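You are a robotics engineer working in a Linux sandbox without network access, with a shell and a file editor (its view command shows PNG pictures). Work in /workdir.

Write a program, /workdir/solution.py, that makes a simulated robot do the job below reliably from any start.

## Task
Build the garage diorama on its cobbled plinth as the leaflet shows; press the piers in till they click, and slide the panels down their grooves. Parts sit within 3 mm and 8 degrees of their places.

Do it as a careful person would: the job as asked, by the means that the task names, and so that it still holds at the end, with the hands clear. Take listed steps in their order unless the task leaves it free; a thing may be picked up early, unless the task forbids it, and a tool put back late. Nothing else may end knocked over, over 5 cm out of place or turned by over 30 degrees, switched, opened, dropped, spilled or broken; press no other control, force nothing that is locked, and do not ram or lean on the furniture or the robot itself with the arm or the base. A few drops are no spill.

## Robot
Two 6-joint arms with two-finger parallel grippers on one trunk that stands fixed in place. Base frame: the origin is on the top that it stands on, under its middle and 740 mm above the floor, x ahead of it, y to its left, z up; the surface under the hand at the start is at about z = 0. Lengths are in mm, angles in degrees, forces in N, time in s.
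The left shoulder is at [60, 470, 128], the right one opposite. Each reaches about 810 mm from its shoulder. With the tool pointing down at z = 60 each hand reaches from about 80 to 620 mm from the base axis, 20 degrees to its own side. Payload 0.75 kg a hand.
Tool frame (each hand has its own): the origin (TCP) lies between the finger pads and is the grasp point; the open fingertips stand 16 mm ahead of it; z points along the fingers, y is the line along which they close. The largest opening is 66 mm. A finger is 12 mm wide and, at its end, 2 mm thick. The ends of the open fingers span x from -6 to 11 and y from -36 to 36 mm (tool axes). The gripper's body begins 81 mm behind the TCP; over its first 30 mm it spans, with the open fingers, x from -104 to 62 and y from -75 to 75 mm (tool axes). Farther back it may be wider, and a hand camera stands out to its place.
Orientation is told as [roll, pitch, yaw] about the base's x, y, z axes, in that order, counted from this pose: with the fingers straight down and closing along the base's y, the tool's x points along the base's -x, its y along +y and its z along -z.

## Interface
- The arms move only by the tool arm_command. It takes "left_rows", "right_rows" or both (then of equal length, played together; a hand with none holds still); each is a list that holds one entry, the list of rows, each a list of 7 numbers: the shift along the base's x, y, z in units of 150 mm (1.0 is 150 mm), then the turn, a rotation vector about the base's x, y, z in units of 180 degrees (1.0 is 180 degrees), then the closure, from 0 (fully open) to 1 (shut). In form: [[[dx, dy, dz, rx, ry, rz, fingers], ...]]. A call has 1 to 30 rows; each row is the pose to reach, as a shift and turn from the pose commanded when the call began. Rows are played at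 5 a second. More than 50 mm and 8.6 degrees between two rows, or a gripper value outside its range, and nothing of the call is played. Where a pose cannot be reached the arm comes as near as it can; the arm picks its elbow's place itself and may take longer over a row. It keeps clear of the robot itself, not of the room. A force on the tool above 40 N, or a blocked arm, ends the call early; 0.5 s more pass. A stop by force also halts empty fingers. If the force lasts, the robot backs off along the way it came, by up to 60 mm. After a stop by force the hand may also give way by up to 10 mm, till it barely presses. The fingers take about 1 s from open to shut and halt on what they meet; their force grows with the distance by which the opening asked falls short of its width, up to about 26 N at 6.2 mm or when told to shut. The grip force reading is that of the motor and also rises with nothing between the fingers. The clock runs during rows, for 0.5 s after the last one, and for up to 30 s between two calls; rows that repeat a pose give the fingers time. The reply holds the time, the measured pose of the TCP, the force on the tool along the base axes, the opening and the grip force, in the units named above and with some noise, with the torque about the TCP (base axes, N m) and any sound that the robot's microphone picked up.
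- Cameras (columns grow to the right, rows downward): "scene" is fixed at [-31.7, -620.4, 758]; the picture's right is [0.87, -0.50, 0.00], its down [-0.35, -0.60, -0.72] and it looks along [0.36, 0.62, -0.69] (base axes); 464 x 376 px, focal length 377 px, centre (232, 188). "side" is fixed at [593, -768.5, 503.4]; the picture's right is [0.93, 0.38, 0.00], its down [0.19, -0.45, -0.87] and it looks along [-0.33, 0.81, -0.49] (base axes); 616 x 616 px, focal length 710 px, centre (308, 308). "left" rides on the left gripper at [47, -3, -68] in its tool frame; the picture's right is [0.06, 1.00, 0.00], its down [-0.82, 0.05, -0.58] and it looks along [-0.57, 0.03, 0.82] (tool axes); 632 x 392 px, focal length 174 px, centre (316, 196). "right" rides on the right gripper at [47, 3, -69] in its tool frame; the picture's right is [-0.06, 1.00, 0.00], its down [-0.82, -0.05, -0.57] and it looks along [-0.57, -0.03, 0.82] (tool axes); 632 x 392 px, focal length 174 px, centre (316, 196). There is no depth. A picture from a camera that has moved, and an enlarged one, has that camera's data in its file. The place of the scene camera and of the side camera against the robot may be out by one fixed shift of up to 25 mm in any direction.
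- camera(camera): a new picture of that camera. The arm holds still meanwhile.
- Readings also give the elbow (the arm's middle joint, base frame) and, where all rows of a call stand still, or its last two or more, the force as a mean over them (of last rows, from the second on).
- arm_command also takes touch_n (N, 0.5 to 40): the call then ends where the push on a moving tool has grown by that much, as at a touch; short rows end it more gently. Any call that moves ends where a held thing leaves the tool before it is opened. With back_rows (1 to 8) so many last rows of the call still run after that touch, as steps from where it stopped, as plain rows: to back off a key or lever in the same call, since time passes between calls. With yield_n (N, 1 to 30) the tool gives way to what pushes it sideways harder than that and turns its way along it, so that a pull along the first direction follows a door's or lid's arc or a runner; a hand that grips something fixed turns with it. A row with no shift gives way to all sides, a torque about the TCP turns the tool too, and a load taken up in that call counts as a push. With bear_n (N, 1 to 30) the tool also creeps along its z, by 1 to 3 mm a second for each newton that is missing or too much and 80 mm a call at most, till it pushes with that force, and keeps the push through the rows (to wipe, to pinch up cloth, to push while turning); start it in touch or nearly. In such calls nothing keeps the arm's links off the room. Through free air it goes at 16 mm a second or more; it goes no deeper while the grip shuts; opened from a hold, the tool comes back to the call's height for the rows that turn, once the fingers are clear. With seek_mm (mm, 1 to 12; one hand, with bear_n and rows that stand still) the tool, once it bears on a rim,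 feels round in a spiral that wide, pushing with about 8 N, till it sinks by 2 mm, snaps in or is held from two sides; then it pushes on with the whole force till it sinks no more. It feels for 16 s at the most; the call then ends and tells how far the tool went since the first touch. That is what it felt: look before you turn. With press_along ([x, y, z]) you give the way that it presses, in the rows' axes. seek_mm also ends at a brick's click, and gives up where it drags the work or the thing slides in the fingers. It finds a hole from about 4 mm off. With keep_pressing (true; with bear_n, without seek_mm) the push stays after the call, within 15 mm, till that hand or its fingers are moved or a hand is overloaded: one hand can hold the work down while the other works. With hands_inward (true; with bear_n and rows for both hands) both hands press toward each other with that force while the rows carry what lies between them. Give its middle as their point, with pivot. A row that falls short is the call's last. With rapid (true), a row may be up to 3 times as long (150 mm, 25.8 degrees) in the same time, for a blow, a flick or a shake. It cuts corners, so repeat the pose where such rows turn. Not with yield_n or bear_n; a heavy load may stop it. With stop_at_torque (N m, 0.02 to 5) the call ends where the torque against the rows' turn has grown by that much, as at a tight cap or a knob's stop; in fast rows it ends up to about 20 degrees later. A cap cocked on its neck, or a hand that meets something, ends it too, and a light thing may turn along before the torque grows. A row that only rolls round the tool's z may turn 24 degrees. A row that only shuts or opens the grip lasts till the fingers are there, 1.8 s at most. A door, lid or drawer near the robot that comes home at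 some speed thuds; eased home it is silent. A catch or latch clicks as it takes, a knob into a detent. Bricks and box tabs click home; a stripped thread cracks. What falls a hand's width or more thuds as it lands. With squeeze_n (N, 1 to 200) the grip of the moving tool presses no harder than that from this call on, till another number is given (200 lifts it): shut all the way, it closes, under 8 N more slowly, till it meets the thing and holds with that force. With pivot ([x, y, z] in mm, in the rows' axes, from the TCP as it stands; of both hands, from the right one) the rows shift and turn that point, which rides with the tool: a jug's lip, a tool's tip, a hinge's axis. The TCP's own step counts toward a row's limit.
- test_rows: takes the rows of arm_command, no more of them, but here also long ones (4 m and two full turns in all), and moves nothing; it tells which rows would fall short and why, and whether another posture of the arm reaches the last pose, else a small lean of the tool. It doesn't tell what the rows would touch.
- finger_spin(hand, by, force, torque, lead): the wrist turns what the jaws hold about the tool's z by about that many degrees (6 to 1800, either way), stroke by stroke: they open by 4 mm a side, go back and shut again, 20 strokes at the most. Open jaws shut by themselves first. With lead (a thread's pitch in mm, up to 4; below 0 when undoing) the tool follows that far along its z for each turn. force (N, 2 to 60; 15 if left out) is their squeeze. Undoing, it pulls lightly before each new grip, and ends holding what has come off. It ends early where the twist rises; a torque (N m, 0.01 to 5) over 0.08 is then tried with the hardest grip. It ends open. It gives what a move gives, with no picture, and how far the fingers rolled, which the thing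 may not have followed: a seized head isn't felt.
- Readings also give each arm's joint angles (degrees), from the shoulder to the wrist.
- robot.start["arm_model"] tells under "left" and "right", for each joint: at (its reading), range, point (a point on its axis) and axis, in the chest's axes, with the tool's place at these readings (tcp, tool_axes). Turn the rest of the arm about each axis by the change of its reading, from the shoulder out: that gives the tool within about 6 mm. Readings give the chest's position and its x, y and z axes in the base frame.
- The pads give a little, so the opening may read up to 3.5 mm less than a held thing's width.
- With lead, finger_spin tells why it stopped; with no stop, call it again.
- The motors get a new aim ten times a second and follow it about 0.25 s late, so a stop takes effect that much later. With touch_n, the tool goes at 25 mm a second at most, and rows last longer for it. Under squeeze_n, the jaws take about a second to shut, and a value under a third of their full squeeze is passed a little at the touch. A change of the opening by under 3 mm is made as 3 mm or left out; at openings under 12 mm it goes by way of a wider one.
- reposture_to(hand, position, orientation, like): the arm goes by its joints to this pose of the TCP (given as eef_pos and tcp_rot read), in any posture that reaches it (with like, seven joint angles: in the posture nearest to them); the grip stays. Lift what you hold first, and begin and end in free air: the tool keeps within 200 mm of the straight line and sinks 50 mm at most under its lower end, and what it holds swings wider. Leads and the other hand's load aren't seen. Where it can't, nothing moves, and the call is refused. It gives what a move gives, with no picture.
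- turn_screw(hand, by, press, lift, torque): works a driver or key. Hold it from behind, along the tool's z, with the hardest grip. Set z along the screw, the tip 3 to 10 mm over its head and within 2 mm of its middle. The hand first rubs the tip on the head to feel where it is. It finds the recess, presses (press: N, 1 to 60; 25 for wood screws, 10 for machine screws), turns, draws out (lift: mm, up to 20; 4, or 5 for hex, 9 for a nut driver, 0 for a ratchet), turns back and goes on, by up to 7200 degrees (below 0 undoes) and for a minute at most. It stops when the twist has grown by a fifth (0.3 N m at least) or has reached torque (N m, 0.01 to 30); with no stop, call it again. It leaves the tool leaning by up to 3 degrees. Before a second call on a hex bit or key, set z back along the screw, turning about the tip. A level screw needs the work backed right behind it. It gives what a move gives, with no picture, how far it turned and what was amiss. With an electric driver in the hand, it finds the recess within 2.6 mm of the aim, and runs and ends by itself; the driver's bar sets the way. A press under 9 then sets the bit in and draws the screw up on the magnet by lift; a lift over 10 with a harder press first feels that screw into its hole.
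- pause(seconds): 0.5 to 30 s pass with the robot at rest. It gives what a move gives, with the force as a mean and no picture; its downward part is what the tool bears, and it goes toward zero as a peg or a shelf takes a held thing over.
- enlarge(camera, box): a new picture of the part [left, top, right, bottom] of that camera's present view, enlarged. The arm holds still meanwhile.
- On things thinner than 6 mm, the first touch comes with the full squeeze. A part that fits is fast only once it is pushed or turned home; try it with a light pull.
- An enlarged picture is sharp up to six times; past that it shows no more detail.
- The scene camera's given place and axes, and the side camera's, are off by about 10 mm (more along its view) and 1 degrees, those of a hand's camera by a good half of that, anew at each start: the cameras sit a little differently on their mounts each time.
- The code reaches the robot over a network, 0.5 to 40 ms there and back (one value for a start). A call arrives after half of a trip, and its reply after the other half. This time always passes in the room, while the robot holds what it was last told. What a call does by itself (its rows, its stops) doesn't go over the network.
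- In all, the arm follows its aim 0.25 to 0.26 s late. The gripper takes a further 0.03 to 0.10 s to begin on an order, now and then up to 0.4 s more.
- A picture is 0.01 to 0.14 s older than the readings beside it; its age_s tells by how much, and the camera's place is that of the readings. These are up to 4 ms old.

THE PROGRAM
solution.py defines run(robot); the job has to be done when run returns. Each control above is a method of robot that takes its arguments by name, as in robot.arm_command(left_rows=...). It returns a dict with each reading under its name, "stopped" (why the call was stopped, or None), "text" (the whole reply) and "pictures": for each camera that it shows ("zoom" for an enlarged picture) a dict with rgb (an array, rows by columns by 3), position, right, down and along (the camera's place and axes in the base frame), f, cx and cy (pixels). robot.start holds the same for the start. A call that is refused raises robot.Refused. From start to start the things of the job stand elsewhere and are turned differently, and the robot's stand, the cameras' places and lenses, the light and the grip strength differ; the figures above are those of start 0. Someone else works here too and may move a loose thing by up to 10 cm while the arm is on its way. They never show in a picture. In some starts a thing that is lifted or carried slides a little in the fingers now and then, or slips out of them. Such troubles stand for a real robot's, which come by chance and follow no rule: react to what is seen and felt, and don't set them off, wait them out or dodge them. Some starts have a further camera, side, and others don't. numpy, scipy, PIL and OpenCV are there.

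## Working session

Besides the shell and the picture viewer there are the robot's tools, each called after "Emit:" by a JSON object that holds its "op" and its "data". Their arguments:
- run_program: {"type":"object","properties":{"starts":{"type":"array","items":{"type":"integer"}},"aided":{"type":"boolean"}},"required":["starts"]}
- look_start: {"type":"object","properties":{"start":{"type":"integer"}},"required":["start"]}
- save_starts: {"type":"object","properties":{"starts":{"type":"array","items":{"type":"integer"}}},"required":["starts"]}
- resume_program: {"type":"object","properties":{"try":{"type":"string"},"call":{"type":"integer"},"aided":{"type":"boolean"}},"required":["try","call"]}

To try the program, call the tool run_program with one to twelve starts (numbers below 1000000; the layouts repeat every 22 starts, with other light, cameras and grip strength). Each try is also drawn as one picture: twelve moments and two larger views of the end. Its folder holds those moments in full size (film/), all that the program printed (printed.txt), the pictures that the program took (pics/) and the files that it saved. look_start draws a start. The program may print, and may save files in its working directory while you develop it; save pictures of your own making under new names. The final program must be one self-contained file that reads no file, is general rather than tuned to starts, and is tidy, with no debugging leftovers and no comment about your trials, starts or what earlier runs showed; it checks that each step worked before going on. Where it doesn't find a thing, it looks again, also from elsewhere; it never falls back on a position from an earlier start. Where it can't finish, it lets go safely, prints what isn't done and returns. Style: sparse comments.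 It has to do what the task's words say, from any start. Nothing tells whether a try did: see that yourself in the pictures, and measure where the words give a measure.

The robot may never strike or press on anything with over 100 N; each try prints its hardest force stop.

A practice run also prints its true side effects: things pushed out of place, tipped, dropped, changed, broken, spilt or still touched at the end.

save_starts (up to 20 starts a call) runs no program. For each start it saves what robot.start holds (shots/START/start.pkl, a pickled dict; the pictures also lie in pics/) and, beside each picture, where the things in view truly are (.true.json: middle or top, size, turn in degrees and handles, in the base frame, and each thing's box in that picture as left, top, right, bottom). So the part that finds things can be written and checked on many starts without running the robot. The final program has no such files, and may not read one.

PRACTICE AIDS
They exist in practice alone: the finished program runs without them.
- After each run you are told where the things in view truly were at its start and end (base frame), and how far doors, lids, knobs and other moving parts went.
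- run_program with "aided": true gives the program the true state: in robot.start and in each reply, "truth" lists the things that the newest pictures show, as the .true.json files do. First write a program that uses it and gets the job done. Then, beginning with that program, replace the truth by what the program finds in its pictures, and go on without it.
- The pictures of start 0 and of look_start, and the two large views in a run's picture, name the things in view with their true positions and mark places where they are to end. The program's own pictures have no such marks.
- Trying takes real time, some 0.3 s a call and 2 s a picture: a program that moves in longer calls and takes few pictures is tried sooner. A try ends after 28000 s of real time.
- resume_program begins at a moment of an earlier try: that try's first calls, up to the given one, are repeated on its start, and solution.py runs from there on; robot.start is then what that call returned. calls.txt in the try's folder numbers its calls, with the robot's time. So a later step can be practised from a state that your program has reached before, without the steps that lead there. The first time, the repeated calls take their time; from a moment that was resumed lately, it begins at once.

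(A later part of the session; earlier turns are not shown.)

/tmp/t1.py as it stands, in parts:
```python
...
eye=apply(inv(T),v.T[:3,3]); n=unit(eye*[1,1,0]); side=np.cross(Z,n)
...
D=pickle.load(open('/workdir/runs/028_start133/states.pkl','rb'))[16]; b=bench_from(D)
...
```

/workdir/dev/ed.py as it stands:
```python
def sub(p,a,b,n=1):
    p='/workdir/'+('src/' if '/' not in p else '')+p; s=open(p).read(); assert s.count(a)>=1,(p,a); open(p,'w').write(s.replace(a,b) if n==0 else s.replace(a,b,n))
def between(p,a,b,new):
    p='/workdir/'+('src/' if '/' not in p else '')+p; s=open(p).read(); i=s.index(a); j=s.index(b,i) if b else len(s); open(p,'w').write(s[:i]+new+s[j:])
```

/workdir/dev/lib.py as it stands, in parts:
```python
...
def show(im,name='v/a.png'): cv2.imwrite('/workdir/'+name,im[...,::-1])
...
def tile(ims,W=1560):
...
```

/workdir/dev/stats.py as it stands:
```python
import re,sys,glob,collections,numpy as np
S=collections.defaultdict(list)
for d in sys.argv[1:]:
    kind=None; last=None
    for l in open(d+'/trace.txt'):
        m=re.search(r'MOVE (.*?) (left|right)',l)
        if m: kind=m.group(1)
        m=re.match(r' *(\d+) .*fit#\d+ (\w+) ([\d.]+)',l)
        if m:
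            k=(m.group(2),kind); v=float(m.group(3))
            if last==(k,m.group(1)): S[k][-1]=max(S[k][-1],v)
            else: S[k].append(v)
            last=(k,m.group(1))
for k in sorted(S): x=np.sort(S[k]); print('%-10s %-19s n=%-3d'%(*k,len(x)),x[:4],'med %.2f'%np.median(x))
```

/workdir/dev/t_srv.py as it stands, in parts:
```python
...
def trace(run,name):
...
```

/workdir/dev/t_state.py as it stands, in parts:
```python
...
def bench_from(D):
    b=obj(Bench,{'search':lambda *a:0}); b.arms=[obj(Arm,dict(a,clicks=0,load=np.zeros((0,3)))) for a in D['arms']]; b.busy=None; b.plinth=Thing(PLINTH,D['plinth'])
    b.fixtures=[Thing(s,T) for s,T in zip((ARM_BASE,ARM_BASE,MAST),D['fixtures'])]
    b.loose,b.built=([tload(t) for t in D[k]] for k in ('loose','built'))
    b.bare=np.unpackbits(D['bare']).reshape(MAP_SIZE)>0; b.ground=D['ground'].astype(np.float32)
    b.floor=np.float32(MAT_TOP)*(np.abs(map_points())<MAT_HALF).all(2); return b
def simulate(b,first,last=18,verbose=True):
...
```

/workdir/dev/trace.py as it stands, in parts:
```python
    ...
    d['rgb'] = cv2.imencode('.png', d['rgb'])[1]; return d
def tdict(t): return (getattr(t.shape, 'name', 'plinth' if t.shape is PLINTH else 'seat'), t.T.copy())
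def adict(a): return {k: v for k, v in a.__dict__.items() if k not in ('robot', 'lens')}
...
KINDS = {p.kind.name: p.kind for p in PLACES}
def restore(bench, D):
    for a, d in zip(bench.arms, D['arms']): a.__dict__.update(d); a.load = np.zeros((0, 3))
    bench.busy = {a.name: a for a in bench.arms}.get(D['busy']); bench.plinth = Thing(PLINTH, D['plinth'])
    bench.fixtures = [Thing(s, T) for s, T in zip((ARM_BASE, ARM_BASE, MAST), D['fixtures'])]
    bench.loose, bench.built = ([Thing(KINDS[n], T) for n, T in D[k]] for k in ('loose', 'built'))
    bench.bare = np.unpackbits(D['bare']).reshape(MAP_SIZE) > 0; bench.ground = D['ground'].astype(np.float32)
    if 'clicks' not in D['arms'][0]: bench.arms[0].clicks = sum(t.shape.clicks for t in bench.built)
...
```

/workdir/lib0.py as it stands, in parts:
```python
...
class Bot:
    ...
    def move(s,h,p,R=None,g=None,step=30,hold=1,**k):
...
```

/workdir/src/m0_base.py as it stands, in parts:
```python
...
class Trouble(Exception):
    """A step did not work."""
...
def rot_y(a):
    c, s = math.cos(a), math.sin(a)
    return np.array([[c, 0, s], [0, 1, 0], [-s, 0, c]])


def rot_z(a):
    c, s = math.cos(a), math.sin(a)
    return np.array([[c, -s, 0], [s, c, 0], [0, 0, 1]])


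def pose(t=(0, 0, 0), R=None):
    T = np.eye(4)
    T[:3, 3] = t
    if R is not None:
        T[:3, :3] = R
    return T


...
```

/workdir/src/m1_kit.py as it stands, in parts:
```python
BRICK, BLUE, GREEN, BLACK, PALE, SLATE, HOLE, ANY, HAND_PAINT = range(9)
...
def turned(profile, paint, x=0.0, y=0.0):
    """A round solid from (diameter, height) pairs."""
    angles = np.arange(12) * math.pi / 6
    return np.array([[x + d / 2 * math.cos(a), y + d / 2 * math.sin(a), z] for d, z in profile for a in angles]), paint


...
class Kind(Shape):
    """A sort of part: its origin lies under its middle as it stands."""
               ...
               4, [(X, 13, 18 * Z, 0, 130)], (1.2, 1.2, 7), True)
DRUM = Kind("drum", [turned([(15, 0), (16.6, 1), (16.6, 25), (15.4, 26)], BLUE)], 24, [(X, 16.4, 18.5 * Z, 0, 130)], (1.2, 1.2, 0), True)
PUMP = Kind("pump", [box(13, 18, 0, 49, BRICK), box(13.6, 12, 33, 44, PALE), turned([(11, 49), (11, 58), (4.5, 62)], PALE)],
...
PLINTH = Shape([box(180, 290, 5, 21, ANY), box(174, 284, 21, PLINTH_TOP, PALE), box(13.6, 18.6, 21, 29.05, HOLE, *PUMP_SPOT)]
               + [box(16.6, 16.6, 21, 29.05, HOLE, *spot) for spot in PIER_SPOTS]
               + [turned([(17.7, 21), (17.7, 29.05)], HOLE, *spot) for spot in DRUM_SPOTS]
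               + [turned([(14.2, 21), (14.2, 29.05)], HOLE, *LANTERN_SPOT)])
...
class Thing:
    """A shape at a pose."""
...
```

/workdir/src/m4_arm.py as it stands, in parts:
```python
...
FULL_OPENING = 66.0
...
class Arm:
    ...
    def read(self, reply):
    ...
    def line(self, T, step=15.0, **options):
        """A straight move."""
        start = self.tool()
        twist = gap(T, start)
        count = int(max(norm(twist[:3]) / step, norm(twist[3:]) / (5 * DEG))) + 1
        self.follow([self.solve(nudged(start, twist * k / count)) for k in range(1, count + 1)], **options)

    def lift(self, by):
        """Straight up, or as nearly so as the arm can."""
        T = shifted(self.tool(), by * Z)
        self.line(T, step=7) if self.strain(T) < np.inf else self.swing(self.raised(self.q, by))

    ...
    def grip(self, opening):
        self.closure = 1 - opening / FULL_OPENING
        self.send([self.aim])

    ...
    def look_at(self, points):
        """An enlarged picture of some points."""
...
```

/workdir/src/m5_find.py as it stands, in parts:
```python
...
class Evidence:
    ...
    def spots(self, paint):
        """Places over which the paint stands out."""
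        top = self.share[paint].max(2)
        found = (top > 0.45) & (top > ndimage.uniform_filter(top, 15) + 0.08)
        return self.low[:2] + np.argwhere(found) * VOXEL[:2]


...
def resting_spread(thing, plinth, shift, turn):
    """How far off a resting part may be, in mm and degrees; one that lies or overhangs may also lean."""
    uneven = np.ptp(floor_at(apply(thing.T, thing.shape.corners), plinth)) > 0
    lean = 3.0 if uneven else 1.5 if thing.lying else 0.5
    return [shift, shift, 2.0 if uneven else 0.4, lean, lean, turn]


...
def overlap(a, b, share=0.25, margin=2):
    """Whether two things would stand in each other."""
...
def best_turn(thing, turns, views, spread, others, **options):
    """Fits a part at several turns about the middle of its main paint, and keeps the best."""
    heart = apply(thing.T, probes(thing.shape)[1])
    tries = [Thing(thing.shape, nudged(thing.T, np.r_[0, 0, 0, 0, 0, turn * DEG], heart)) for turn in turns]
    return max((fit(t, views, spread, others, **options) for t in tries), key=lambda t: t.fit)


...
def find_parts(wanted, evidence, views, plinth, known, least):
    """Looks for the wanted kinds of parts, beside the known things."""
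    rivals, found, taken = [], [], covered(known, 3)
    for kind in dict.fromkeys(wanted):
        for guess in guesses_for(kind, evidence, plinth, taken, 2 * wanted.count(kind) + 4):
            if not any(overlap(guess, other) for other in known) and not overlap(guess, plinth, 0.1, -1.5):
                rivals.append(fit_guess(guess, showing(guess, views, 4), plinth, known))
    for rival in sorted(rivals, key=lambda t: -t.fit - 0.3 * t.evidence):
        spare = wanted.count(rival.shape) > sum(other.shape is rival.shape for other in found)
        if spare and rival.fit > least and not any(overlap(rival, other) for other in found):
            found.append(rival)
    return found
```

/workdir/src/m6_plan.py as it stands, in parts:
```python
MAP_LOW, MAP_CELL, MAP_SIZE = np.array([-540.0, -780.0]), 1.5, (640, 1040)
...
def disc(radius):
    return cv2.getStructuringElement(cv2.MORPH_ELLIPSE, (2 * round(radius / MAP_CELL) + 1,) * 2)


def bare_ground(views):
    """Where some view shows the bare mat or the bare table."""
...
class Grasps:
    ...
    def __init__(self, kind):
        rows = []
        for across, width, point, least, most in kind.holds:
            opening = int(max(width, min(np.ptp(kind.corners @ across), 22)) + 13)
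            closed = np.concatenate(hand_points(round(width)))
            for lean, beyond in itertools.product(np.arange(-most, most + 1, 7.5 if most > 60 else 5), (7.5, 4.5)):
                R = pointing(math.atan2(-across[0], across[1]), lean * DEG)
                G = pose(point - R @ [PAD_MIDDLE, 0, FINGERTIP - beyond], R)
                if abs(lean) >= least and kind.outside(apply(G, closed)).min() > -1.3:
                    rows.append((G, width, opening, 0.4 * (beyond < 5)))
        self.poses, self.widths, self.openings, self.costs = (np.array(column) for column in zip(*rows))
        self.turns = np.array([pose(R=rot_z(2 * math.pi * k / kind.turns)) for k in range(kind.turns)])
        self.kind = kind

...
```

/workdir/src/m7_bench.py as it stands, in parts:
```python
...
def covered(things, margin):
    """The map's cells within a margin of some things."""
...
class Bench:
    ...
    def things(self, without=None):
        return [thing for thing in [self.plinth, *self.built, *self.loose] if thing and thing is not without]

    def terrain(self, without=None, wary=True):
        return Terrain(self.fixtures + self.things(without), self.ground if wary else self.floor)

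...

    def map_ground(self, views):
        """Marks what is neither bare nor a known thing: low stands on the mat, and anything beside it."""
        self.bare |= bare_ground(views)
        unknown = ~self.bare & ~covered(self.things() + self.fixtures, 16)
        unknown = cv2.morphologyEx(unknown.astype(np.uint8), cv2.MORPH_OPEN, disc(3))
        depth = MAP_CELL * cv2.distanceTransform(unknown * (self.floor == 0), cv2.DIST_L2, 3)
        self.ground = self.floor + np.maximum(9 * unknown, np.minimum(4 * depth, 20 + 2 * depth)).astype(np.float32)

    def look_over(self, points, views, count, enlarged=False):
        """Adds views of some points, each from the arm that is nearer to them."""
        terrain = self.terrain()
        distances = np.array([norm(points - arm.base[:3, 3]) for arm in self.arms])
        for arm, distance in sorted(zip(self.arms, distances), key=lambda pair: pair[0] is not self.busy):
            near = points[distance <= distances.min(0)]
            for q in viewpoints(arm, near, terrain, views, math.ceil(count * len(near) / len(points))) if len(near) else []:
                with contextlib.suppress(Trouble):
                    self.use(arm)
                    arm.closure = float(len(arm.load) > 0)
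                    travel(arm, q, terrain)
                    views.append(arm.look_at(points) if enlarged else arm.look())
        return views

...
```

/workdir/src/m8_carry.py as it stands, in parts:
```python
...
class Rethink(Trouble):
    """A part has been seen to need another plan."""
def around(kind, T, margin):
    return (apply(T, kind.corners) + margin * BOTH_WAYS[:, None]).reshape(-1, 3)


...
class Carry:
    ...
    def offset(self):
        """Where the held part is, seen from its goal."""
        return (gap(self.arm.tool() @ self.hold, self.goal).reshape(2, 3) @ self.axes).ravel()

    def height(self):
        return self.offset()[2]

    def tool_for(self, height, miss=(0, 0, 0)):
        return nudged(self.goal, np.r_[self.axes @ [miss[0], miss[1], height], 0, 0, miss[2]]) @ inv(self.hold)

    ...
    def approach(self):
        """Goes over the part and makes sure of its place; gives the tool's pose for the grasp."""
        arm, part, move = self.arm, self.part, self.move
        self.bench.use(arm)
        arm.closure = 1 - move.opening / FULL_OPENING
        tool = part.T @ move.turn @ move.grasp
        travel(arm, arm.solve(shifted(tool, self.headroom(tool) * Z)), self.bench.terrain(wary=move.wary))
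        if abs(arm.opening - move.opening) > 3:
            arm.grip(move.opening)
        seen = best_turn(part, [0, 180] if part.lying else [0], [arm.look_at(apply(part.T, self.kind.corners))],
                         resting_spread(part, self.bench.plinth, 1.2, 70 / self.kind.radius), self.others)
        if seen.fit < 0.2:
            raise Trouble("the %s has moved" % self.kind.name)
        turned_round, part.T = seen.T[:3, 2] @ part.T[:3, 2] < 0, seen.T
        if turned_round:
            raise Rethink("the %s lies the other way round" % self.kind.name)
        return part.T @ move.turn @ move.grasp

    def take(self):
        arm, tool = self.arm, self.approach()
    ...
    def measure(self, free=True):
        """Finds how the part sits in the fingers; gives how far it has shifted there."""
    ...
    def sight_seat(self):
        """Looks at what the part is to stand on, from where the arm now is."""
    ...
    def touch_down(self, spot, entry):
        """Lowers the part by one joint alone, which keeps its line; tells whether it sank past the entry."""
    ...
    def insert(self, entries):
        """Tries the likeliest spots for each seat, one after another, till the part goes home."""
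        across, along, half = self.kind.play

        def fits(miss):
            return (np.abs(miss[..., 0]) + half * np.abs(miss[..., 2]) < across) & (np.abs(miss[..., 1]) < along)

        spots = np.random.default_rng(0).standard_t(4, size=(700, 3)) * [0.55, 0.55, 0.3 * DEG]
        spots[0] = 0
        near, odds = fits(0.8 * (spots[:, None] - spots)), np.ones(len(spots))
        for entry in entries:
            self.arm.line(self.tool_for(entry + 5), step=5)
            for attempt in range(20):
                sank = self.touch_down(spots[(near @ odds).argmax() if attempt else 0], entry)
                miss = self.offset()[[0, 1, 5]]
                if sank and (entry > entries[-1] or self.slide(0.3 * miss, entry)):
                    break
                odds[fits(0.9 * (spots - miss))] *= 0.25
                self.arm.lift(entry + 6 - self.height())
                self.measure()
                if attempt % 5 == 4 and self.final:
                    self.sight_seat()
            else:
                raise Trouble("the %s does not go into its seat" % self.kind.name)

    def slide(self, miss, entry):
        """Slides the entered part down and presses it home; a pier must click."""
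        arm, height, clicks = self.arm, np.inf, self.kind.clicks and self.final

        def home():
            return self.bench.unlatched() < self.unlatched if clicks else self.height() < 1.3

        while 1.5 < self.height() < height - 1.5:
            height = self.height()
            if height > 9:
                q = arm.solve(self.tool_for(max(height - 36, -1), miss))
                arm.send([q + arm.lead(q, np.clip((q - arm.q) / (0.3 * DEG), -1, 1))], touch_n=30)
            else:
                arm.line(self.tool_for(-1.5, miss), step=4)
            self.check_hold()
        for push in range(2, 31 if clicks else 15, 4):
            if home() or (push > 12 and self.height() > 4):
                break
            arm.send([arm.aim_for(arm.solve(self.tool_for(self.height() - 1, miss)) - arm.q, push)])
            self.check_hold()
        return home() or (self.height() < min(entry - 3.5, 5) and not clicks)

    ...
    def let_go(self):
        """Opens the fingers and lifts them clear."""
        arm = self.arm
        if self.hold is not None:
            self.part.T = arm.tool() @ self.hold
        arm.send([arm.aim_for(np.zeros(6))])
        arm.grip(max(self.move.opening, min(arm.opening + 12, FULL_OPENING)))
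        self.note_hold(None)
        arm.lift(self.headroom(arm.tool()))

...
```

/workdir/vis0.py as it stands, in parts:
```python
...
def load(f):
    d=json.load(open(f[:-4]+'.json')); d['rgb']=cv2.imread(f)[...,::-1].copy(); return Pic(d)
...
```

```bash
cd /workdir && cat > /tmp/e2.py <<'EOF'
exec(open('/workdir/dev/ed.py').read())
# 1 stands
between('m7_bench.py','    def map_ground(self','    def look_over(self','''    def map_ground(self, views):
        """Marks what is neither bare nor a known thing: low stands on the mat, and anything beside it."""
        self.bare |= bare_ground(views)
        racked = [part for part in self.loose if part.shape.slenderness > 3.5 and not part.lying]
        unknown = ~self.bare & (~covered(self.things() + self.fixtures, 16) | covered(racked, 16) & (self.floor > 0))
        unknown = cv2.morphologyEx(unknown.astype(np.uint8), cv2.MORPH_OPEN, disc(3))
        depth = MAP_CELL * cv2.distanceTransform(unknown * (self.floor == 0), cv2.DIST_L2, 3)
        self.ground = self.floor + np.maximum(9 * unknown, np.minimum(4 * depth, 20 + 2 * depth)).astype(np.float32)

''')
# 2 wedge
sub('m8_carry.py','''        arm.grip(max(self.move.opening, min(arm.opening + 12, FULL_OPENING)))
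''','''        opening = max(self.move.opening, min(arm.opening + 12, FULL_OPENING))
        arm.grip(opening)
        if arm.opening < opening - 4:
            # Fingers that press outward on something would drag it up.
            arm.grip(arm.opening - 1)
''')
# 3
sub('m5_find.py','''        if spare and rival.fit > least and not any(overlap(rival, other) for other in found):''',
'''        if spare and rival.fit > least and not any(overlap(rival, other) for other in found + known):''')
# 4 drum
sub('m1_kit.py','''DRUM = Kind("drum", [turned([(15, 0), (16.6, 1), (16.6, 25), (15.4, 26)], BLUE)], 24,''','''DRUM = Kind("drum", [turned([(15, 0), (16.7, 1), (16.7, 25), (15, 26)], BLUE)], 24,''')
sub('m6_plan.py','''        self.turns = np.array([pose(R=rot_z(2 * math.pi * k / kind.turns)) for k in range(kind.turns)])
''','''        ends = [np.eye(4)] + [pose(kind.height * Z, rot_y(math.pi))] * (kind is DRUM)
        self.turns = np.array([end @ pose(R=rot_z(2 * math.pi * k / kind.turns)) for end in ends for k in range(kind.turns)])
''')
# 5
sub('m6_plan.py','''            for lean, beyond in itertools.product(np.arange(-most, most + 1, 7.5 if most > 60 else 5), (7.5, 4.5)):''',
'''            leans = np.arange(-most, most + 1, 7.5 if most > 60 else 5)
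            for lean, (beyond, cost) in itertools.product(leans, [(7.5, 0), (4.5, 0.4), (2, 2)][:1 + len(kind.rests)]):''')
sub('m6_plan.py','rows.append((G, width, opening, 0.4 * (beyond < 5)))','rows.append((G, width, opening, cost))')
# 6
between('m8_carry.py','        seen = best_turn(part, [0, 180] if part.lying','        return part.T @ move.turn @ move.grasp\n\n    def take','''        views = [arm.look_at(around(self.kind, part.T, 3))]
        turns = [0, 180] if part.lying and self.kind is not DRUM else [0]
        spread = np.array(resting_spread(part, self.bench.plinth, 1.2, 70 / self.kind.radius))
        seen = best_turn(part, turns, views, spread, self.others)
        if seen.fit < 0.8 * part.fit:
            rival = best_turn(part, turns, views, spread * [4, 4, 1, 4, 4, 3], self.others)
            seen = rival if rival.fit > 1.15 * seen.fit else seen
        if seen.fit < 0.65 * min(part.fit, 0.45):
            raise Trouble("the %s has moved" % self.kind.name)
        turned_round, part.T = seen.T[:3, 2] @ part.T[:3, 2] < 0, seen.T
        if turned_round:
            raise Rethink("the %s lies the other way round" % self.kind.name)
''')
# 7
sub('m8_carry.py','''            if home() or (push > 12 and self.height() > 4):
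                break
''','''            if home() or (push > 12 and self.height() > 4):
                break
            if self.height() < -4:
                raise Trouble("the %s gives way in the fingers" % self.kind.name)
''')
between('m8_carry.py','        for entry in entries:\n            self.arm.line(self.tool_for(entry + 5)','    def slide(self','''        for entry in entries:
            self.arm.line(self.tool_for(entry + 5), step=5)
            jams = 0
            for attempt in itertools.count(1):
                sank = self.touch_down(spots[(near @ odds).argmax() if attempt > 1 else 0], entry)
                miss = self.offset()[[0, 1, 5]]
                if sank and (entry > entries[-1] or self.slide(0.3 * miss, entry)):
                    break
                odds[fits(0.9 * (spots - miss))] *= 0.25
                jams += sank
                self.arm.lift(entry + 6 - self.height())
                self.measure()
                if attempt == 20 or jams == 4:
                    raise Trouble("the %s does not go into its seat" % self.kind.name)
                if attempt % 5 == 0 and self.final:
                    self.sight_seat()

''')
sub('dev/trace.py',"def tdict(t): return (getattr(t.shape, 'name', 'plinth' if t.shape is PLINTH else 'seat'), t.T.copy())","def tdict(t): return (getattr(t.shape, 'name', 'plinth' if t.shape is PLINTH else 'seat'), t.T.copy(), t.fit)\ndef tback(d):\n    t = Thing(KINDS[d[0]], d[1]); t.fit = d[2] if d[2:] else 0.45; return t")
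sub('dev/trace.py',"([Thing(KINDS[n], T) for n, T in D[k]] for k","([tback(d) for d in D[k]] for k")
EOF
python3 /tmp/e2.py && ./build.sh dev/trace.py && sed -i 's/^F=load_fits.*$/if 0:/; /^eye=apply/,/print(np.round(prof/d' /tmp/t1.py && sed -i 's/^if 0:$//' /tmp/t1.py && OMP_NUM_THREADS=1 python3 /tmp/t1.py; OMP_NUM_THREADS=1 python3 dev/t_state.py 028_start139 15
```

```text
2019 solution.py
left src []
  dst [(18, -54), (18, -54), (18, -47), (18, -40), (18, -40), (18, -32), (18, -24), (18, -24), (18, -17), (18, -9), (18, -9), (18, -2), (18, 5), (18, 5), (18, 12), (18, 20), (18, 20), (18, 27), (18, 35), (18, 35), (18, 42), (18, 50), (18, 50), (18, 57), (18, 65), (18, 65), (18, 72)]
right src [(18, -92, np.float64(1.8)), (18, -92, np.float64(2.3)), (18, -85, np.float64(1.0)), (18, -85, np.float64(1.5)), (18, -77, np.float64(2.0)), (18, -70, np.float64(2.5)), (18, -62, np.float64(3.0)), (18, -54, np.float64(3.4)), (18, -47, np.float64(3.6)), (18, 50, np.float64(4.9)), (18, 57, np.float64(3.9)), (18, 65, np.float64(3.1)), (18, 72, np.float64(2.5)), (18, 80, np.float64(2.0)), (18, 87, np.float64(0.9)), (18, 87, np.float64(1.4)), (18, 95, np.float64(1.8)), (18, 95, np.float64(2.3))]
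  dst [(18, -54), (18, -54), (18, -47), (18, -40), (18, -40), (18, -32), (18, -24), (18, -24), (18, -17), (18, -9), (18, -9), (18, -2), (18, 5), (18, 5), (18, 12), (18, 20), (18, 20), (18, 27), (18, 35), (18, 35), (18, 42), (18, 50), (18, 50), (18, 57), (18, 65), (18, 65), (18, 72), (13, 24)]
pump         right cost 6.2 [ -80. -290.   12.] lean 43 az 14 | lean 47 az 179 | goal at [-13.  14.  21.] up [0. 0. 1.] (0.9s) 
drum         right cost 4.5 [-188. -103.    8.] lean 25 az -6 | lean 65 az 105 | goal at [ -10. -111.   21.] up [0. 0. 1.] (1.5s) 
pump         right cost 1.2 [ -30. -290.   37.] lean 20 az -180 | lean 20 az 0 | goal at [-15.  13.  21.] up [0. 0. 1.] (0.3s) 
lantern      right cost 1.8 [ -30. -359.   58.] lean 35 az 144 | lean 35 az 60 | goal at [-18. 123.  21.] up [0. 0. 1.] (0.2s) 
```

```bash
cd /workdir && cat > dev/t_ground.py <<'EOF'
exec(open('/workdir/dev/t_state.py').read().split("if __name__")[0])
ims=[]
for run in sys.argv[1:]:
    b=bench_from(pickle.load(open('/workdir/runs/%s/states.pkl'%run,'rb'))[0]); b.map_ground([])
    g=b.terrain().levels[0].reshape(MAP_SIZE); ims.append(cv2.applyColorMap(np.clip(np.sqrt(g)*22,0,255).astype(np.uint8),cv2.COLORMAP_JET)[100:540,170:870,::-1][::-1,::-1])
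    print(run,simulate(b,0,18,False))
show(tile(ims))
EOF
OMP_NUM_THREADS=1 python3 dev/t_ground.py 028_start133 028_start134
```

```text
028_start133 ['tall  1.2', 'tall  0.2', 'tall  0.4', 'tall  0.1', 'short 3.1', 'short 5.8', 'long  0.9', 'door  0.2', 'short 1.3', 'short 0.2', 'yard  4.4*', 'yard  3.7*', 'roof 2.7', 'chimn 2.1', 'drum 1.1', 'drum 0.4', 'pump 1.1', 'lante 1.9']
028_start134 ['tall  1.2', 'tall  0.2', 'tall  0.4', 'tall  0.1', 'short 4.5', 'short 4.9', 'long  0.8', 'door  0.3', 'short 1.3', 'short 0.2', 'yard  4.3*', 'yard  3.7*', 'roof 2.5', 'chimn 1.9', 'drum 1.1', 'drum 1.3', 'pump 1.1', 'lante 1.9']
```

View /workdir/v/a.png

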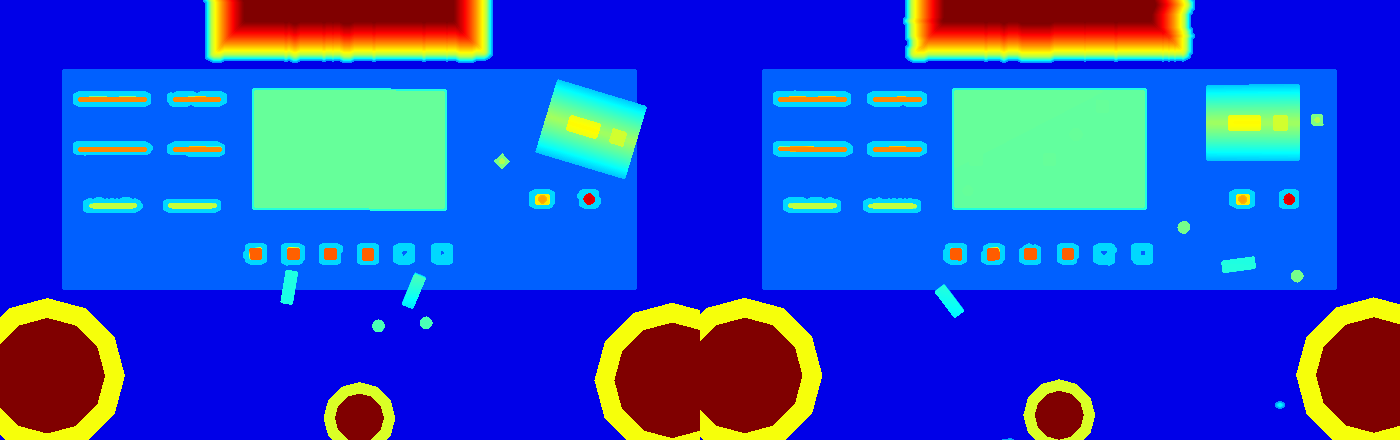

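```bash
cd /workdir && python3 - <<'EOF'
exec(open('/workdir/dev/ed.py').read())
sub('m7_bench.py','''        unknown = ~self.bare & (~covered(self.things() + self.fixtures, 16) | covered(racked, 16) & (self.floor > 0))
''','''        known = self.things() + self.fixtures
        unknown = ~self.bare & np.where(self.floor > 0, ~covered(known, 10) | covered(racked, 10), ~covered(known, 16))
''')
EOF
./build.sh dev/trace.py && OMP_NUM_THREADS=1 python3 dev/t_ground.py 028_start133 026_start118
```

```text
2020 solution.py
028_start133 ['tall  1.2', 'tall  0.2', 'tall  0.4', 'tall  0.1', 'short 3.1', 'short 5.8', 'long  0.9', 'door  0.2', 'short 1.3', 'short 0.2', 'yard  4.4*', 'yard  3.7*', 'roof 2.7', 'chimn 2.1', 'drum 1.1', 'drum 0.4', 'pump 1.1', 'lante 1.9']
026_start118 ['tall  1.1', 'tall  0.1', 'tall  0.4', 'tall  0.0', 'short 3.1', 'short 5.1', 'long  0.8', 'door  0.2', 'short 1.2', 'short 0.1', 'yard  4.4*', 'yard  3.6*', 'roof 4.7*', 'chimn 2.0', 'drum 1.3', 'drum 1.4', 'pump 1.2', 'lante 1.9']
```

Emit:
{"op": "run_program", "data": {"starts": [136,137,138,151]}}

```text
start 136: the program ran to its end; ended at 1014 s after 770 calls; force stops 0; side effects: none; picture: runs/029_start136/film.png
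truly, at the start (base frame, mm): long window panel middle [475.0, 370.0, 39.0], turned -90.0 degrees; garage door panel middle [400.0, 370.0, 39.0], turned -90.0 degrees; short window panel middle [475.0, 243.0, 39.0], turned -90.0 degrees; short window panel middle [400.0, 243.0, 39.0], turned -90.0 degrees; low yard panel middle [315.0, 370.0, 23.0], turned -90.0 degrees; low yard panel middle [315.0, 250.0, 23.0], turned -90.0 degrees; slate roof middle [462.0, -366.0, 28.0], turned -126.0 degrees; brick chimney middle [359.0, -241.0, 22.0], turned 121.0 degrees; petrol dispenser middle [325.0, -275.0, 36.0], turned -90.0 degrees; street lantern post middle [325.0, -345.0, 58.0], turned -90.0 degrees; blue oil drum middle [178.0, -206.0, 13.0], turned -4.0 degrees; blue oil drum middle [202.0, -303.0, 18.0], turned 99.0 degrees; tall brick pier middle [243.0, 155.0, 43.0], turned -90.0 degrees; tall brick pier middle [243.0, 99.0, 43.0], turned -90.0 degrees; tall brick pier middle [243.0, 43.0, 43.0], turned -90.0 degrees; tall brick pier middle [243.0, -13.0, 43.0], turned -90.0 degrees
truly, at the end (base frame, mm): long window panel middle [465.0, 71.0, 63.0], turned 90.0 degrees; garage door panel middle [385.0, 71.0, 63.0], turned 90.0 degrees; short window panel middle [425.0, 125.0, 63.0], turned 0.0 degrees; short window panel middle [425.0, 15.0, 63.0], turned 0.0 degrees; low yard panel middle [426.0, -64.0, 47.0], turned 0.0 degrees; low yard panel middle [465.0, -24.0, 47.0], turned -90.0 degrees; slate roof middle [426.0, 70.0, 114.0], turned -90.0 degrees; brick chimney middle [426.0, 28.0, 140.0], turned -89.0 degrees; petrol dispenser middle [340.0, 27.0, 52.0], turned -90.0 degrees; street lantern post middle [338.0, 137.0, 74.0], turned 34.0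 degrees; blue oil drum middle [422.0, -24.0, 34.0], turned 142.0 degrees; blue oil drum middle [344.0, -97.0, 34.0], turned -63.0 degrees; tall brick pier middle [385.0, 125.0, 59.0], turned 0.0 degrees; tall brick pier middle [465.0, 126.0, 59.0], turned 91.0 degrees; tall brick pier middle [465.0, 16.0, 59.0], turned -180.0 degrees; tall brick pier middle [385.0, 15.0, 59.0], turned -90.0 degrees
Starting the step again, as the short pier has moved.
Starting the step again, as the right arm finds no free way.
The diorama is built.
S 0:i 1:i 2:i 3:.i 4:GS.*i 5:GS.*i 6:i 7:i 8:i 9:i 10:.*ii 11:.*i 12:ipp 13:i 14:i 15:.i 16:i 17:~..~i | calls 770 t 1014.3 real 1376

start 137: the program ran to its end; ended at 874 s after 673 calls; force stops 0; side effects: none; picture: runs/029_start137/film.png
truly, at the start (base frame, mm): long window panel middle [475.0, 370.0, 39.0], turned -90.0 degrees; garage door panel middle [400.0, 370.0, 39.0], turned -90.0 degrees; short window panel middle [475.0, 243.0, 39.0], turned -90.0 degrees; short window panel middle [400.0, 243.0, 39.0], turned -90.0 degrees; low yard panel middle [315.0, 370.0, 23.0], turned -90.0 degrees; low yard panel middle [315.0, 250.0, 23.0], turned -90.0 degrees; slate roof middle [423.0, -233.0, 28.0], turned 171.0 degrees; brick chimney middle [450.0, -387.0, 22.0], turned 169.0 degrees; petrol dispenser middle [325.0, -275.0, 36.0], turned -90.0 degrees; street lantern post middle [325.0, -345.0, 58.0], turned -90.0 degrees; blue oil drum middle [294.0, -195.0, 18.0], turned 124.0 degrees; blue oil drum middle [147.0, -181.0, 13.0], turned 47.0 degrees; tall brick pier middle [243.0, 155.0, 43.0], turned -90.0 degrees; tall brick pier middle [243.0, 99.0, 43.0], turned -90.0 degrees; tall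 brick pier middle [243.0, 43.0, 43.0], turned -90.0 degrees; tall brick pier middle [243.0, -13.0, 43.0], turned -90.0 degrees
truly, at the end (base frame, mm): long window panel middle [465.0, 71.0, 63.0], turned -90.0 degrees; garage door panel middle [385.0, 71.0, 63.0], turned 90.0 degrees; short window panel middle [425.0, 125.0, 63.0], turned -180.0 degrees; short window panel middle [425.0, 16.0, 63.0], turned -180.0 degrees; low yard panel middle [425.0, -65.0, 47.0], turned 0.0 degrees; low yard panel middle [465.0, -24.0, 47.0], turned -90.0 degrees; slate roof middle [425.0, 70.0, 114.0], turned -90.0 degrees; brick chimney middle [425.0, 28.0, 140.0], turned -180.0 degrees; petrol dispenser middle [340.0, 28.0, 52.0], turned 90.0 degrees; street lantern post middle [338.0, 138.0, 74.0], turned 39.0 degrees; blue oil drum middle [422.0, -24.0, 34.0], turned -74.0 degrees; blue oil drum middle [344.0, -97.0, 34.0], turned 106.0 degrees; tall brick pier middle [385.0, 125.0, 59.0], turned -90.0 degrees; tall brick pier middle [465.0, 125.0, 59.0], turned 90.0 degrees; tall brick pier middle [465.0, 15.0, 59.0], turned 180.0 degrees; tall brick pier middle [385.0, 15.0, 59.0], turned -90.0 degrees
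The diorama is built.
S 0:~i 1:i 2:i 3:i 4:i 5:i 6:ipp 7:i 8:i 9:~i 10:.*ii 11:.*ip 12:~i 13:i 14:i 15:i 16:i 17:~...i | calls 673 t 874.1 real 1240

start 138: the program ran to its end; ended at 930 s after 726 calls; force stops 0; side effects: none; picture: runs/029_start138/film.png
truly, at the start (base frame, mm): long window panel middle [475.0, 370.0, 39.0], turned -90.0 degrees; garage door panel middle [400.0, 370.0, 39.0], turned -90.0 degrees; short window panel middle [475.0, 243.0, 39.0], turned -90.0 degrees; short window panel middle [400.0, 243.0, 39.0], turned -90.0 degrees; low yard panel middle [315.0, 370.0, 23.0], turned -90.0 degrees; low yard panel middle [315.0, 250.0, 23.0], turned -90.0 degrees; slate roof middle [488.0, -307.0, 28.0], turned 131.0 degrees; brick chimney middle [325.0, -210.0, 22.0], turned -90.0 degrees; petrol dispenser middle [325.0, -275.0, 36.0], turned -90.0 degrees; street lantern post middle [325.0, -345.0, 58.0], turned -90.0 degrees; blue oil drum middle [56.0, -106.0, 13.0], turned 35.0 degrees; blue oil drum middle [212.0, -258.0, 18.0], turned 125.0 degrees; tall brick pier middle [243.0, 155.0, 43.0], turned -90.0 degrees; tall brick pier middle [243.0, 99.0, 43.0], turned -90.0 degrees; tall brick pier middle [243.0, 43.0, 43.0], turned -90.0 degrees; tall brick pier middle [243.0, -13.0, 43.0], turned -90.0 degrees
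truly, at the end (base frame, mm): long window panel middle [465.0, 69.0, 63.0], turned 90.0 degrees; garage door panel middle [385.0, 69.0, 63.0], turned 90.0 degrees; short window panel middle [425.0, 124.0, 63.0], turned 180.0 degrees; short window panel middle [425.0, 14.0, 63.0], turned 0.0 degrees; low yard panel middle [425.0, -66.0, 47.0], turned 0.0 degrees; low yard panel middle [465.0, -25.0, 47.0], turned 90.0 degrees; slate roof middle [425.0, 69.0, 114.0], turned -90.0 degrees; brick chimney middle [425.0, 27.0, 140.0], turned 90.0 degrees; petrol dispenser middle [340.0, 27.0, 52.0], turned 90.0 degrees; street lantern post middle [338.0, 137.0, 74.0], turned 68.0 degrees; blue oil drum middle [344.0, -97.0, 34.0], turned 174.0 degrees; blue oil drum middle [422.0, -25.0, 34.0], turned 5.0 degrees; tall brick pier middle [385.0, 124.0, 59.0], turned -90.0 degrees; tall brick pier middle [465.0, 124.0, 59.0], turned 90.0 degrees; tall brick pier middle [465.0, 14.0, 59.0], turned 179.0 degrees; tall brick pier middle [385.0, 14.0, 59.0], turned -180.0 degrees
The diorama is built.
S 0:i 1:.i 2:i 3:i 4:.*i 5:i 6:i 7:ipp 8:ip 9:i 10:.*ii 11:.*i 12:i 13:~ippp 14:i 15:.i 16:i 17:i | calls 726 t 930.4 real 1298

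start 151: the program ran to its end; ended at 917 s after 711 calls; force stops 0; side effects: none; picture: runs/029_start151/film.png
truly, at the start (base frame, mm): long window panel middle [475.0, 370.0, 39.0], turned -90.0 degrees; garage door panel middle [400.0, 370.0, 39.0], turned -90.0 degrees; short window panel middle [475.0, 243.0, 39.0], turned -90.0 degrees; short window panel middle [400.0, 243.0, 39.0], turned -90.0 degrees; low yard panel middle [315.0, 370.0, 23.0], turned -90.0 degrees; low yard panel middle [315.0, 250.0, 23.0], turned -90.0 degrees; slate roof middle [459.0, -373.0, 28.0], turned -94.0 degrees; brick chimney middle [325.0, -210.0, 22.0], turned -90.0 degrees; petrol dispenser middle [325.0, -275.0, 36.0], turned -90.0 degrees; street lantern post middle [325.0, -345.0, 58.0], turned -90.0 degrees; blue oil drum middle [287.0, -172.0, 18.0], turned 171.0 degrees; blue oil drum middle [168.0, -294.0, 8.0], turned 88.0 degrees; tall brick pier middle [243.0, 155.0, 43.0], turned -90.0 degrees; tall brick pier middle [243.0, 99.0, 43.0], turned -90.0 degrees; tall brick pier middle [243.0, 43.0, 43.0], turned -90.0 degrees; tall brick pier middle [243.0, -13.0, 43.0], turned -90.0 degrees
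truly, at the end (base frame, mm): long window panel middle [466.0, 71.0, 63.0], turned 90.0 degrees; garage door panel middle [386.0, 71.0, 63.0], turned 90.0 degrees; short window panel middle [425.0, 125.0, 63.0], turned 0.0 degrees; short window panel middle [426.0, 16.0, 63.0], turned 0.0 degrees; low yard panel middle [427.0, -64.0, 47.0], turned 0.0 degrees; low yard panel middle [466.0, -24.0, 47.0], turned -89.0 degrees; slate roof middle [426.0, 70.0, 114.0], turned -90.0 degrees; brick chimney middle [427.0, 28.0, 140.0], turned 91.0 degrees; petrol dispenser middle [341.0, 28.0, 52.0], turned 91.0 degrees; street lantern post middle [338.0, 138.0, 74.0], turned 67.0 degrees; blue oil drum middle [423.0, -24.0, 34.0], turned 62.0 degrees; blue oil drum middle [345.0, -97.0, 34.0], turned -152.0 degrees; tall brick pier middle [386.0, 125.0, 59.0], turned -90.0 degrees; tall brick pier middle [466.0, 126.0, 59.0], turned 0.0 degrees; tall brick pier middle [386.0, 15.0, 59.0], turned 180.0 degrees; tall brick pier middle [466.0, 16.0, 59.0], turned 179.0 degrees
The diorama is built.
S 0:~i 1:i 2:i 3:~i 4:.*i 5:i 6:i 7:~i 8:~i 9:i 10:.*iipp 11:.*~i 12:ippp 13:i 14:i 15:i 16:i 17:i | calls 711 t 917.2 real 1294
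```

```bash
cd /workdir && grep -v "settle" runs/029_start136/trace.txt | sed -n '/==== step 4/,/==== step 6/p' | grep -v "  \(tall pier\|long window\|door panel\|short window\|yard panel\|roof\|chimney\|drum\|pump\|lantern\) .*\[.*up" | cut -c1-170 | head -60; head -20 runs/029_start136/trace.txt | grep "short pier\|searched" | cut -c1-150
```

```text
 221  329.5 ==== step 4 short pier
 221  329.5 MOVE short pier right cost 7.2 [-253.  -79.    8.] lean 2 az -16 -> [-105. -180.   13.] lean 2 az -180 STATION 
 224  339.2    fit#33 approach 0.02 [ 0.09  0.    0.01 -0.01 -0.02 -0.07]
 224  339.2    fit#34 approach 0.02 [ 0.13  0.04  0.    0.   -0.   -0.07]
 224  339.2    fit#35 approach 0.02 [-0.24  0.68 -0.11 -0.08  0.3  -2.54]
 224  339.2    fit#36 approach 0.02 [ 0.77  2.42 -0.17 -0.6  -0.26 -1.31]
 224  339.2    TROUBLE in approach the short pier has moved
 224  339.2    GIVE BACK False
 240  370.1 searched [-380. -229. -100.   75.] 6 views; missing []
 240  370.1       short pier [-233.2   60.2    7.8] up [-0.93 -0.38 -0.  ] yaw -16 fit 0.68
 240  370.1       short pier [-316.1 -109.9    8.6] up [-0.97  0.24  0.  ] yaw 117 fit 0.71
 240  370.1 MOVE short pier right cost 7.3 [-233.   60.    8.] lean 5 az 22 -> [ 15. -75.  37.] lean 5 az -0 STATION 
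 243  381.9    fit#37 approach 0.63 [-0.26  0.4  -0.1  -0.08  0.16  0.03]
 243  381.9    fit#38 approach 0.51 [-0.26  0.35 -0.04 -0.06 -0.1   0.08]
 248  385.9    fit#39 measure 0.60 [ 0.24 -0.16  0.09 -0.02  0.03  0.54]
 248  385.9    took w 15.1 [-0.19 -0.16 -0.11 -0.02  0.09  0.54]
 250  389.2    fit#40 measure 0.64 [ 0.28 -0.18  0.06 -0.03  0.04  0.7 ]
 259  397.2    touch False aim [0. 0. 0.] off [ 0.83  0.29 -0.36 -0.08 -0.13 -0.79] Fz 9 calls 8
 263  400.4    fit#41 confirm 0.69 [ 1.25  0.55 -0.33  0.02  0.53 -0.85]
 263  400.4    fit#42 confirm 0.41 [-1.49  1.06 -1.07  0.17 -0.13 -0.3 ]
 263  400.4    fit#43 confirm 0.34 [-2.15  0.57 -0.31 -0.08 -0.77 -0.78]
 263  400.4 MOVE short pier right cost 3.8 [ -8. -74.  37.] lean 25 az 180 -> [110. -79.  21.] lean 65 az 90 goal 
 266  408.9    fit#44 approach 0.72 [ 0.17  0.08 -0.21  0.38  0.24 -0.7 ]
 266  408.9    fit#45 approach 0.70 [ 0.2   0.71 -0.01  0.4   0.17 -0.71]
 271  413.1    fit#46 measure 0.73 [ 0.76  0.69  0.21 -0.03 -0.09  0.56]
 271  413.1    took w 15.1 [ 1.92  0.69 -0.25 -0.03  0.09  0.56]
 273  419.3    fit#47 measure 0.72 [ 0.73  0.7   0.29 -0.03 -0.18  0.58]
 275  419.3    fit#48 track 0.82 [ 0.35 -0.29 -0.34  0.16  0.    0.17]
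 280  423.4    touch True aim [0. 0. 0.] off [ 0.5  -0.22 -4.66  0.3   0.14  0.2 ] Fz 3 calls 4
 284  426.8    !!  heard: snap
 284  426.8    slide True [ 0.35 -0.49 -0.34 -0.12 -0.08 -0.02] F [-9.5 -5.8 14.4] unlatched -1
 289  429.9    fit#49 track 0.77 [-0.    0.46 -0.27  0.15 -0.   -0.01]
 289  429.9    fit#50 confirm 0.76 [-0.09 -0.08 -0.08 -0.06  0.22 -0.17]
 289  429.9    fit#51 confirm 0.28 [-0.02  0.07  0.02  0.09  0.11  0.02]
 289  429.9    fit#52 confirm 0.20 [ 0.11  0.14  0.16 -0.06 -0.18  0.05]
 289  429.9 ==== step 5 short pier
 289  429.9 MOVE short pier right cost 6.9 [-316. -110.    9.] lean 13 az 166 -> [-105. -180.   13.] lean 13 az -0 STATION 
 289  429.9    TROUBLE in approach the right arm finds no free way
 289  429.9    GIVE BACK False
 309  462.8 searched [-380. -260.  260.   62.] 8 views; missing []
 309  462.8       short pier [-316.2 -110.     8.2] up [-0.97  0.25  0.  ] yaw 118 fit 0.63
 309  462.8 MOVE short pier right cost 7.1 [-316. -110.    8.] lean 10 az -14 -> [-105. -180.   13.] lean 10 az -180 STATION 
 312  473.4    fit#53 approach 0.66 [-0.13  0.4  -0.04 -0.07 -0.03  0.35]
 312  473.4    fit#54 approach 0.52 [-0.19  0.08 -0.03 -0.05 -0.06  0.36]
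 318  478.3    fit#55 measure 0.64 [ 0.32  0.09  0.26 -0.   -0.01  0.44]
 318  478.3    took w 15.1 [ 0.33  0.09 -0.2  -0.   -0.35  0.44]
 321  486.6    fit#56 measure 0.67 [ 0.31  0.07  0.29 -0.   -0.03  0.51]
 326  491.6    touch False aim [0. 0. 0.] off [-0.38 -0.32 -0.29  0.31 -0.48 -0.28] Fz 16 calls 4
 330  494.8    fit#57 confirm 0.74 [-0.2   0.51 -0.31 -0.05  0.28 -0.06]
 330  494.8    fit#58 confirm 0.61 [ 0.63  0.39 -3.1  -0.19 -1.94 -0.16]
 330  494.8    fit#59 confirm 0.36 [ 0.46  0.54  0.41 -0.08  1.4   0.02]
 330  494.8 MOVE short pier right cost 3.5 [ -81. -179.   13.] lean 25 az -0 -> [ 30. -79.  21.] lean 65 az 90 goal 
 333  503.2    fit#60 approach 0.78 [ 0.16  0.09 -0.14 -0.01 -0.17  0.03]
 333  503.2    fit#61 approach 0.61 [ 0.12  0.1  -0.03 -0.02  0.05 -0.01]
 338  507.4    fit#62 measure 0.73 [ 0.72  0.73  0.29 -0.03 -0.13  0.6 ]
 338  507.4    took w 15.1 [ 0.61  0.73 -0.73 -0.03 -0.17  0.6 ]
 341  515.0    fit#63 measure 0.68 [ 0.69  0.75  0.4  -0.03 -0.24  0.64]
 343  515.0    fit#64 track 0.71 [ 0.03  0.08  0.13  0.15 -0.05 -0.1 ]
 350  520.6    touch True aim [0. 0. 0.] off [ 0.31  0.19 -5.74  0.26 -0.45 -0.02] Fz 3 calls 6
 353  523.1    !!  heard: snap
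  96  177.3 searched [-380. -520.  260.  520.] 42 views; missing []
  96  177.3       short pier [-252.8  -78.9    8.3] up [-0.96  0.28 -0.  ] yaw -101 fit 0.67
  96  177.3       short pier [-233.2   60.2    7.8] up [-0.93 -0.38 -0.  ] yaw -16 fit 0.68
```

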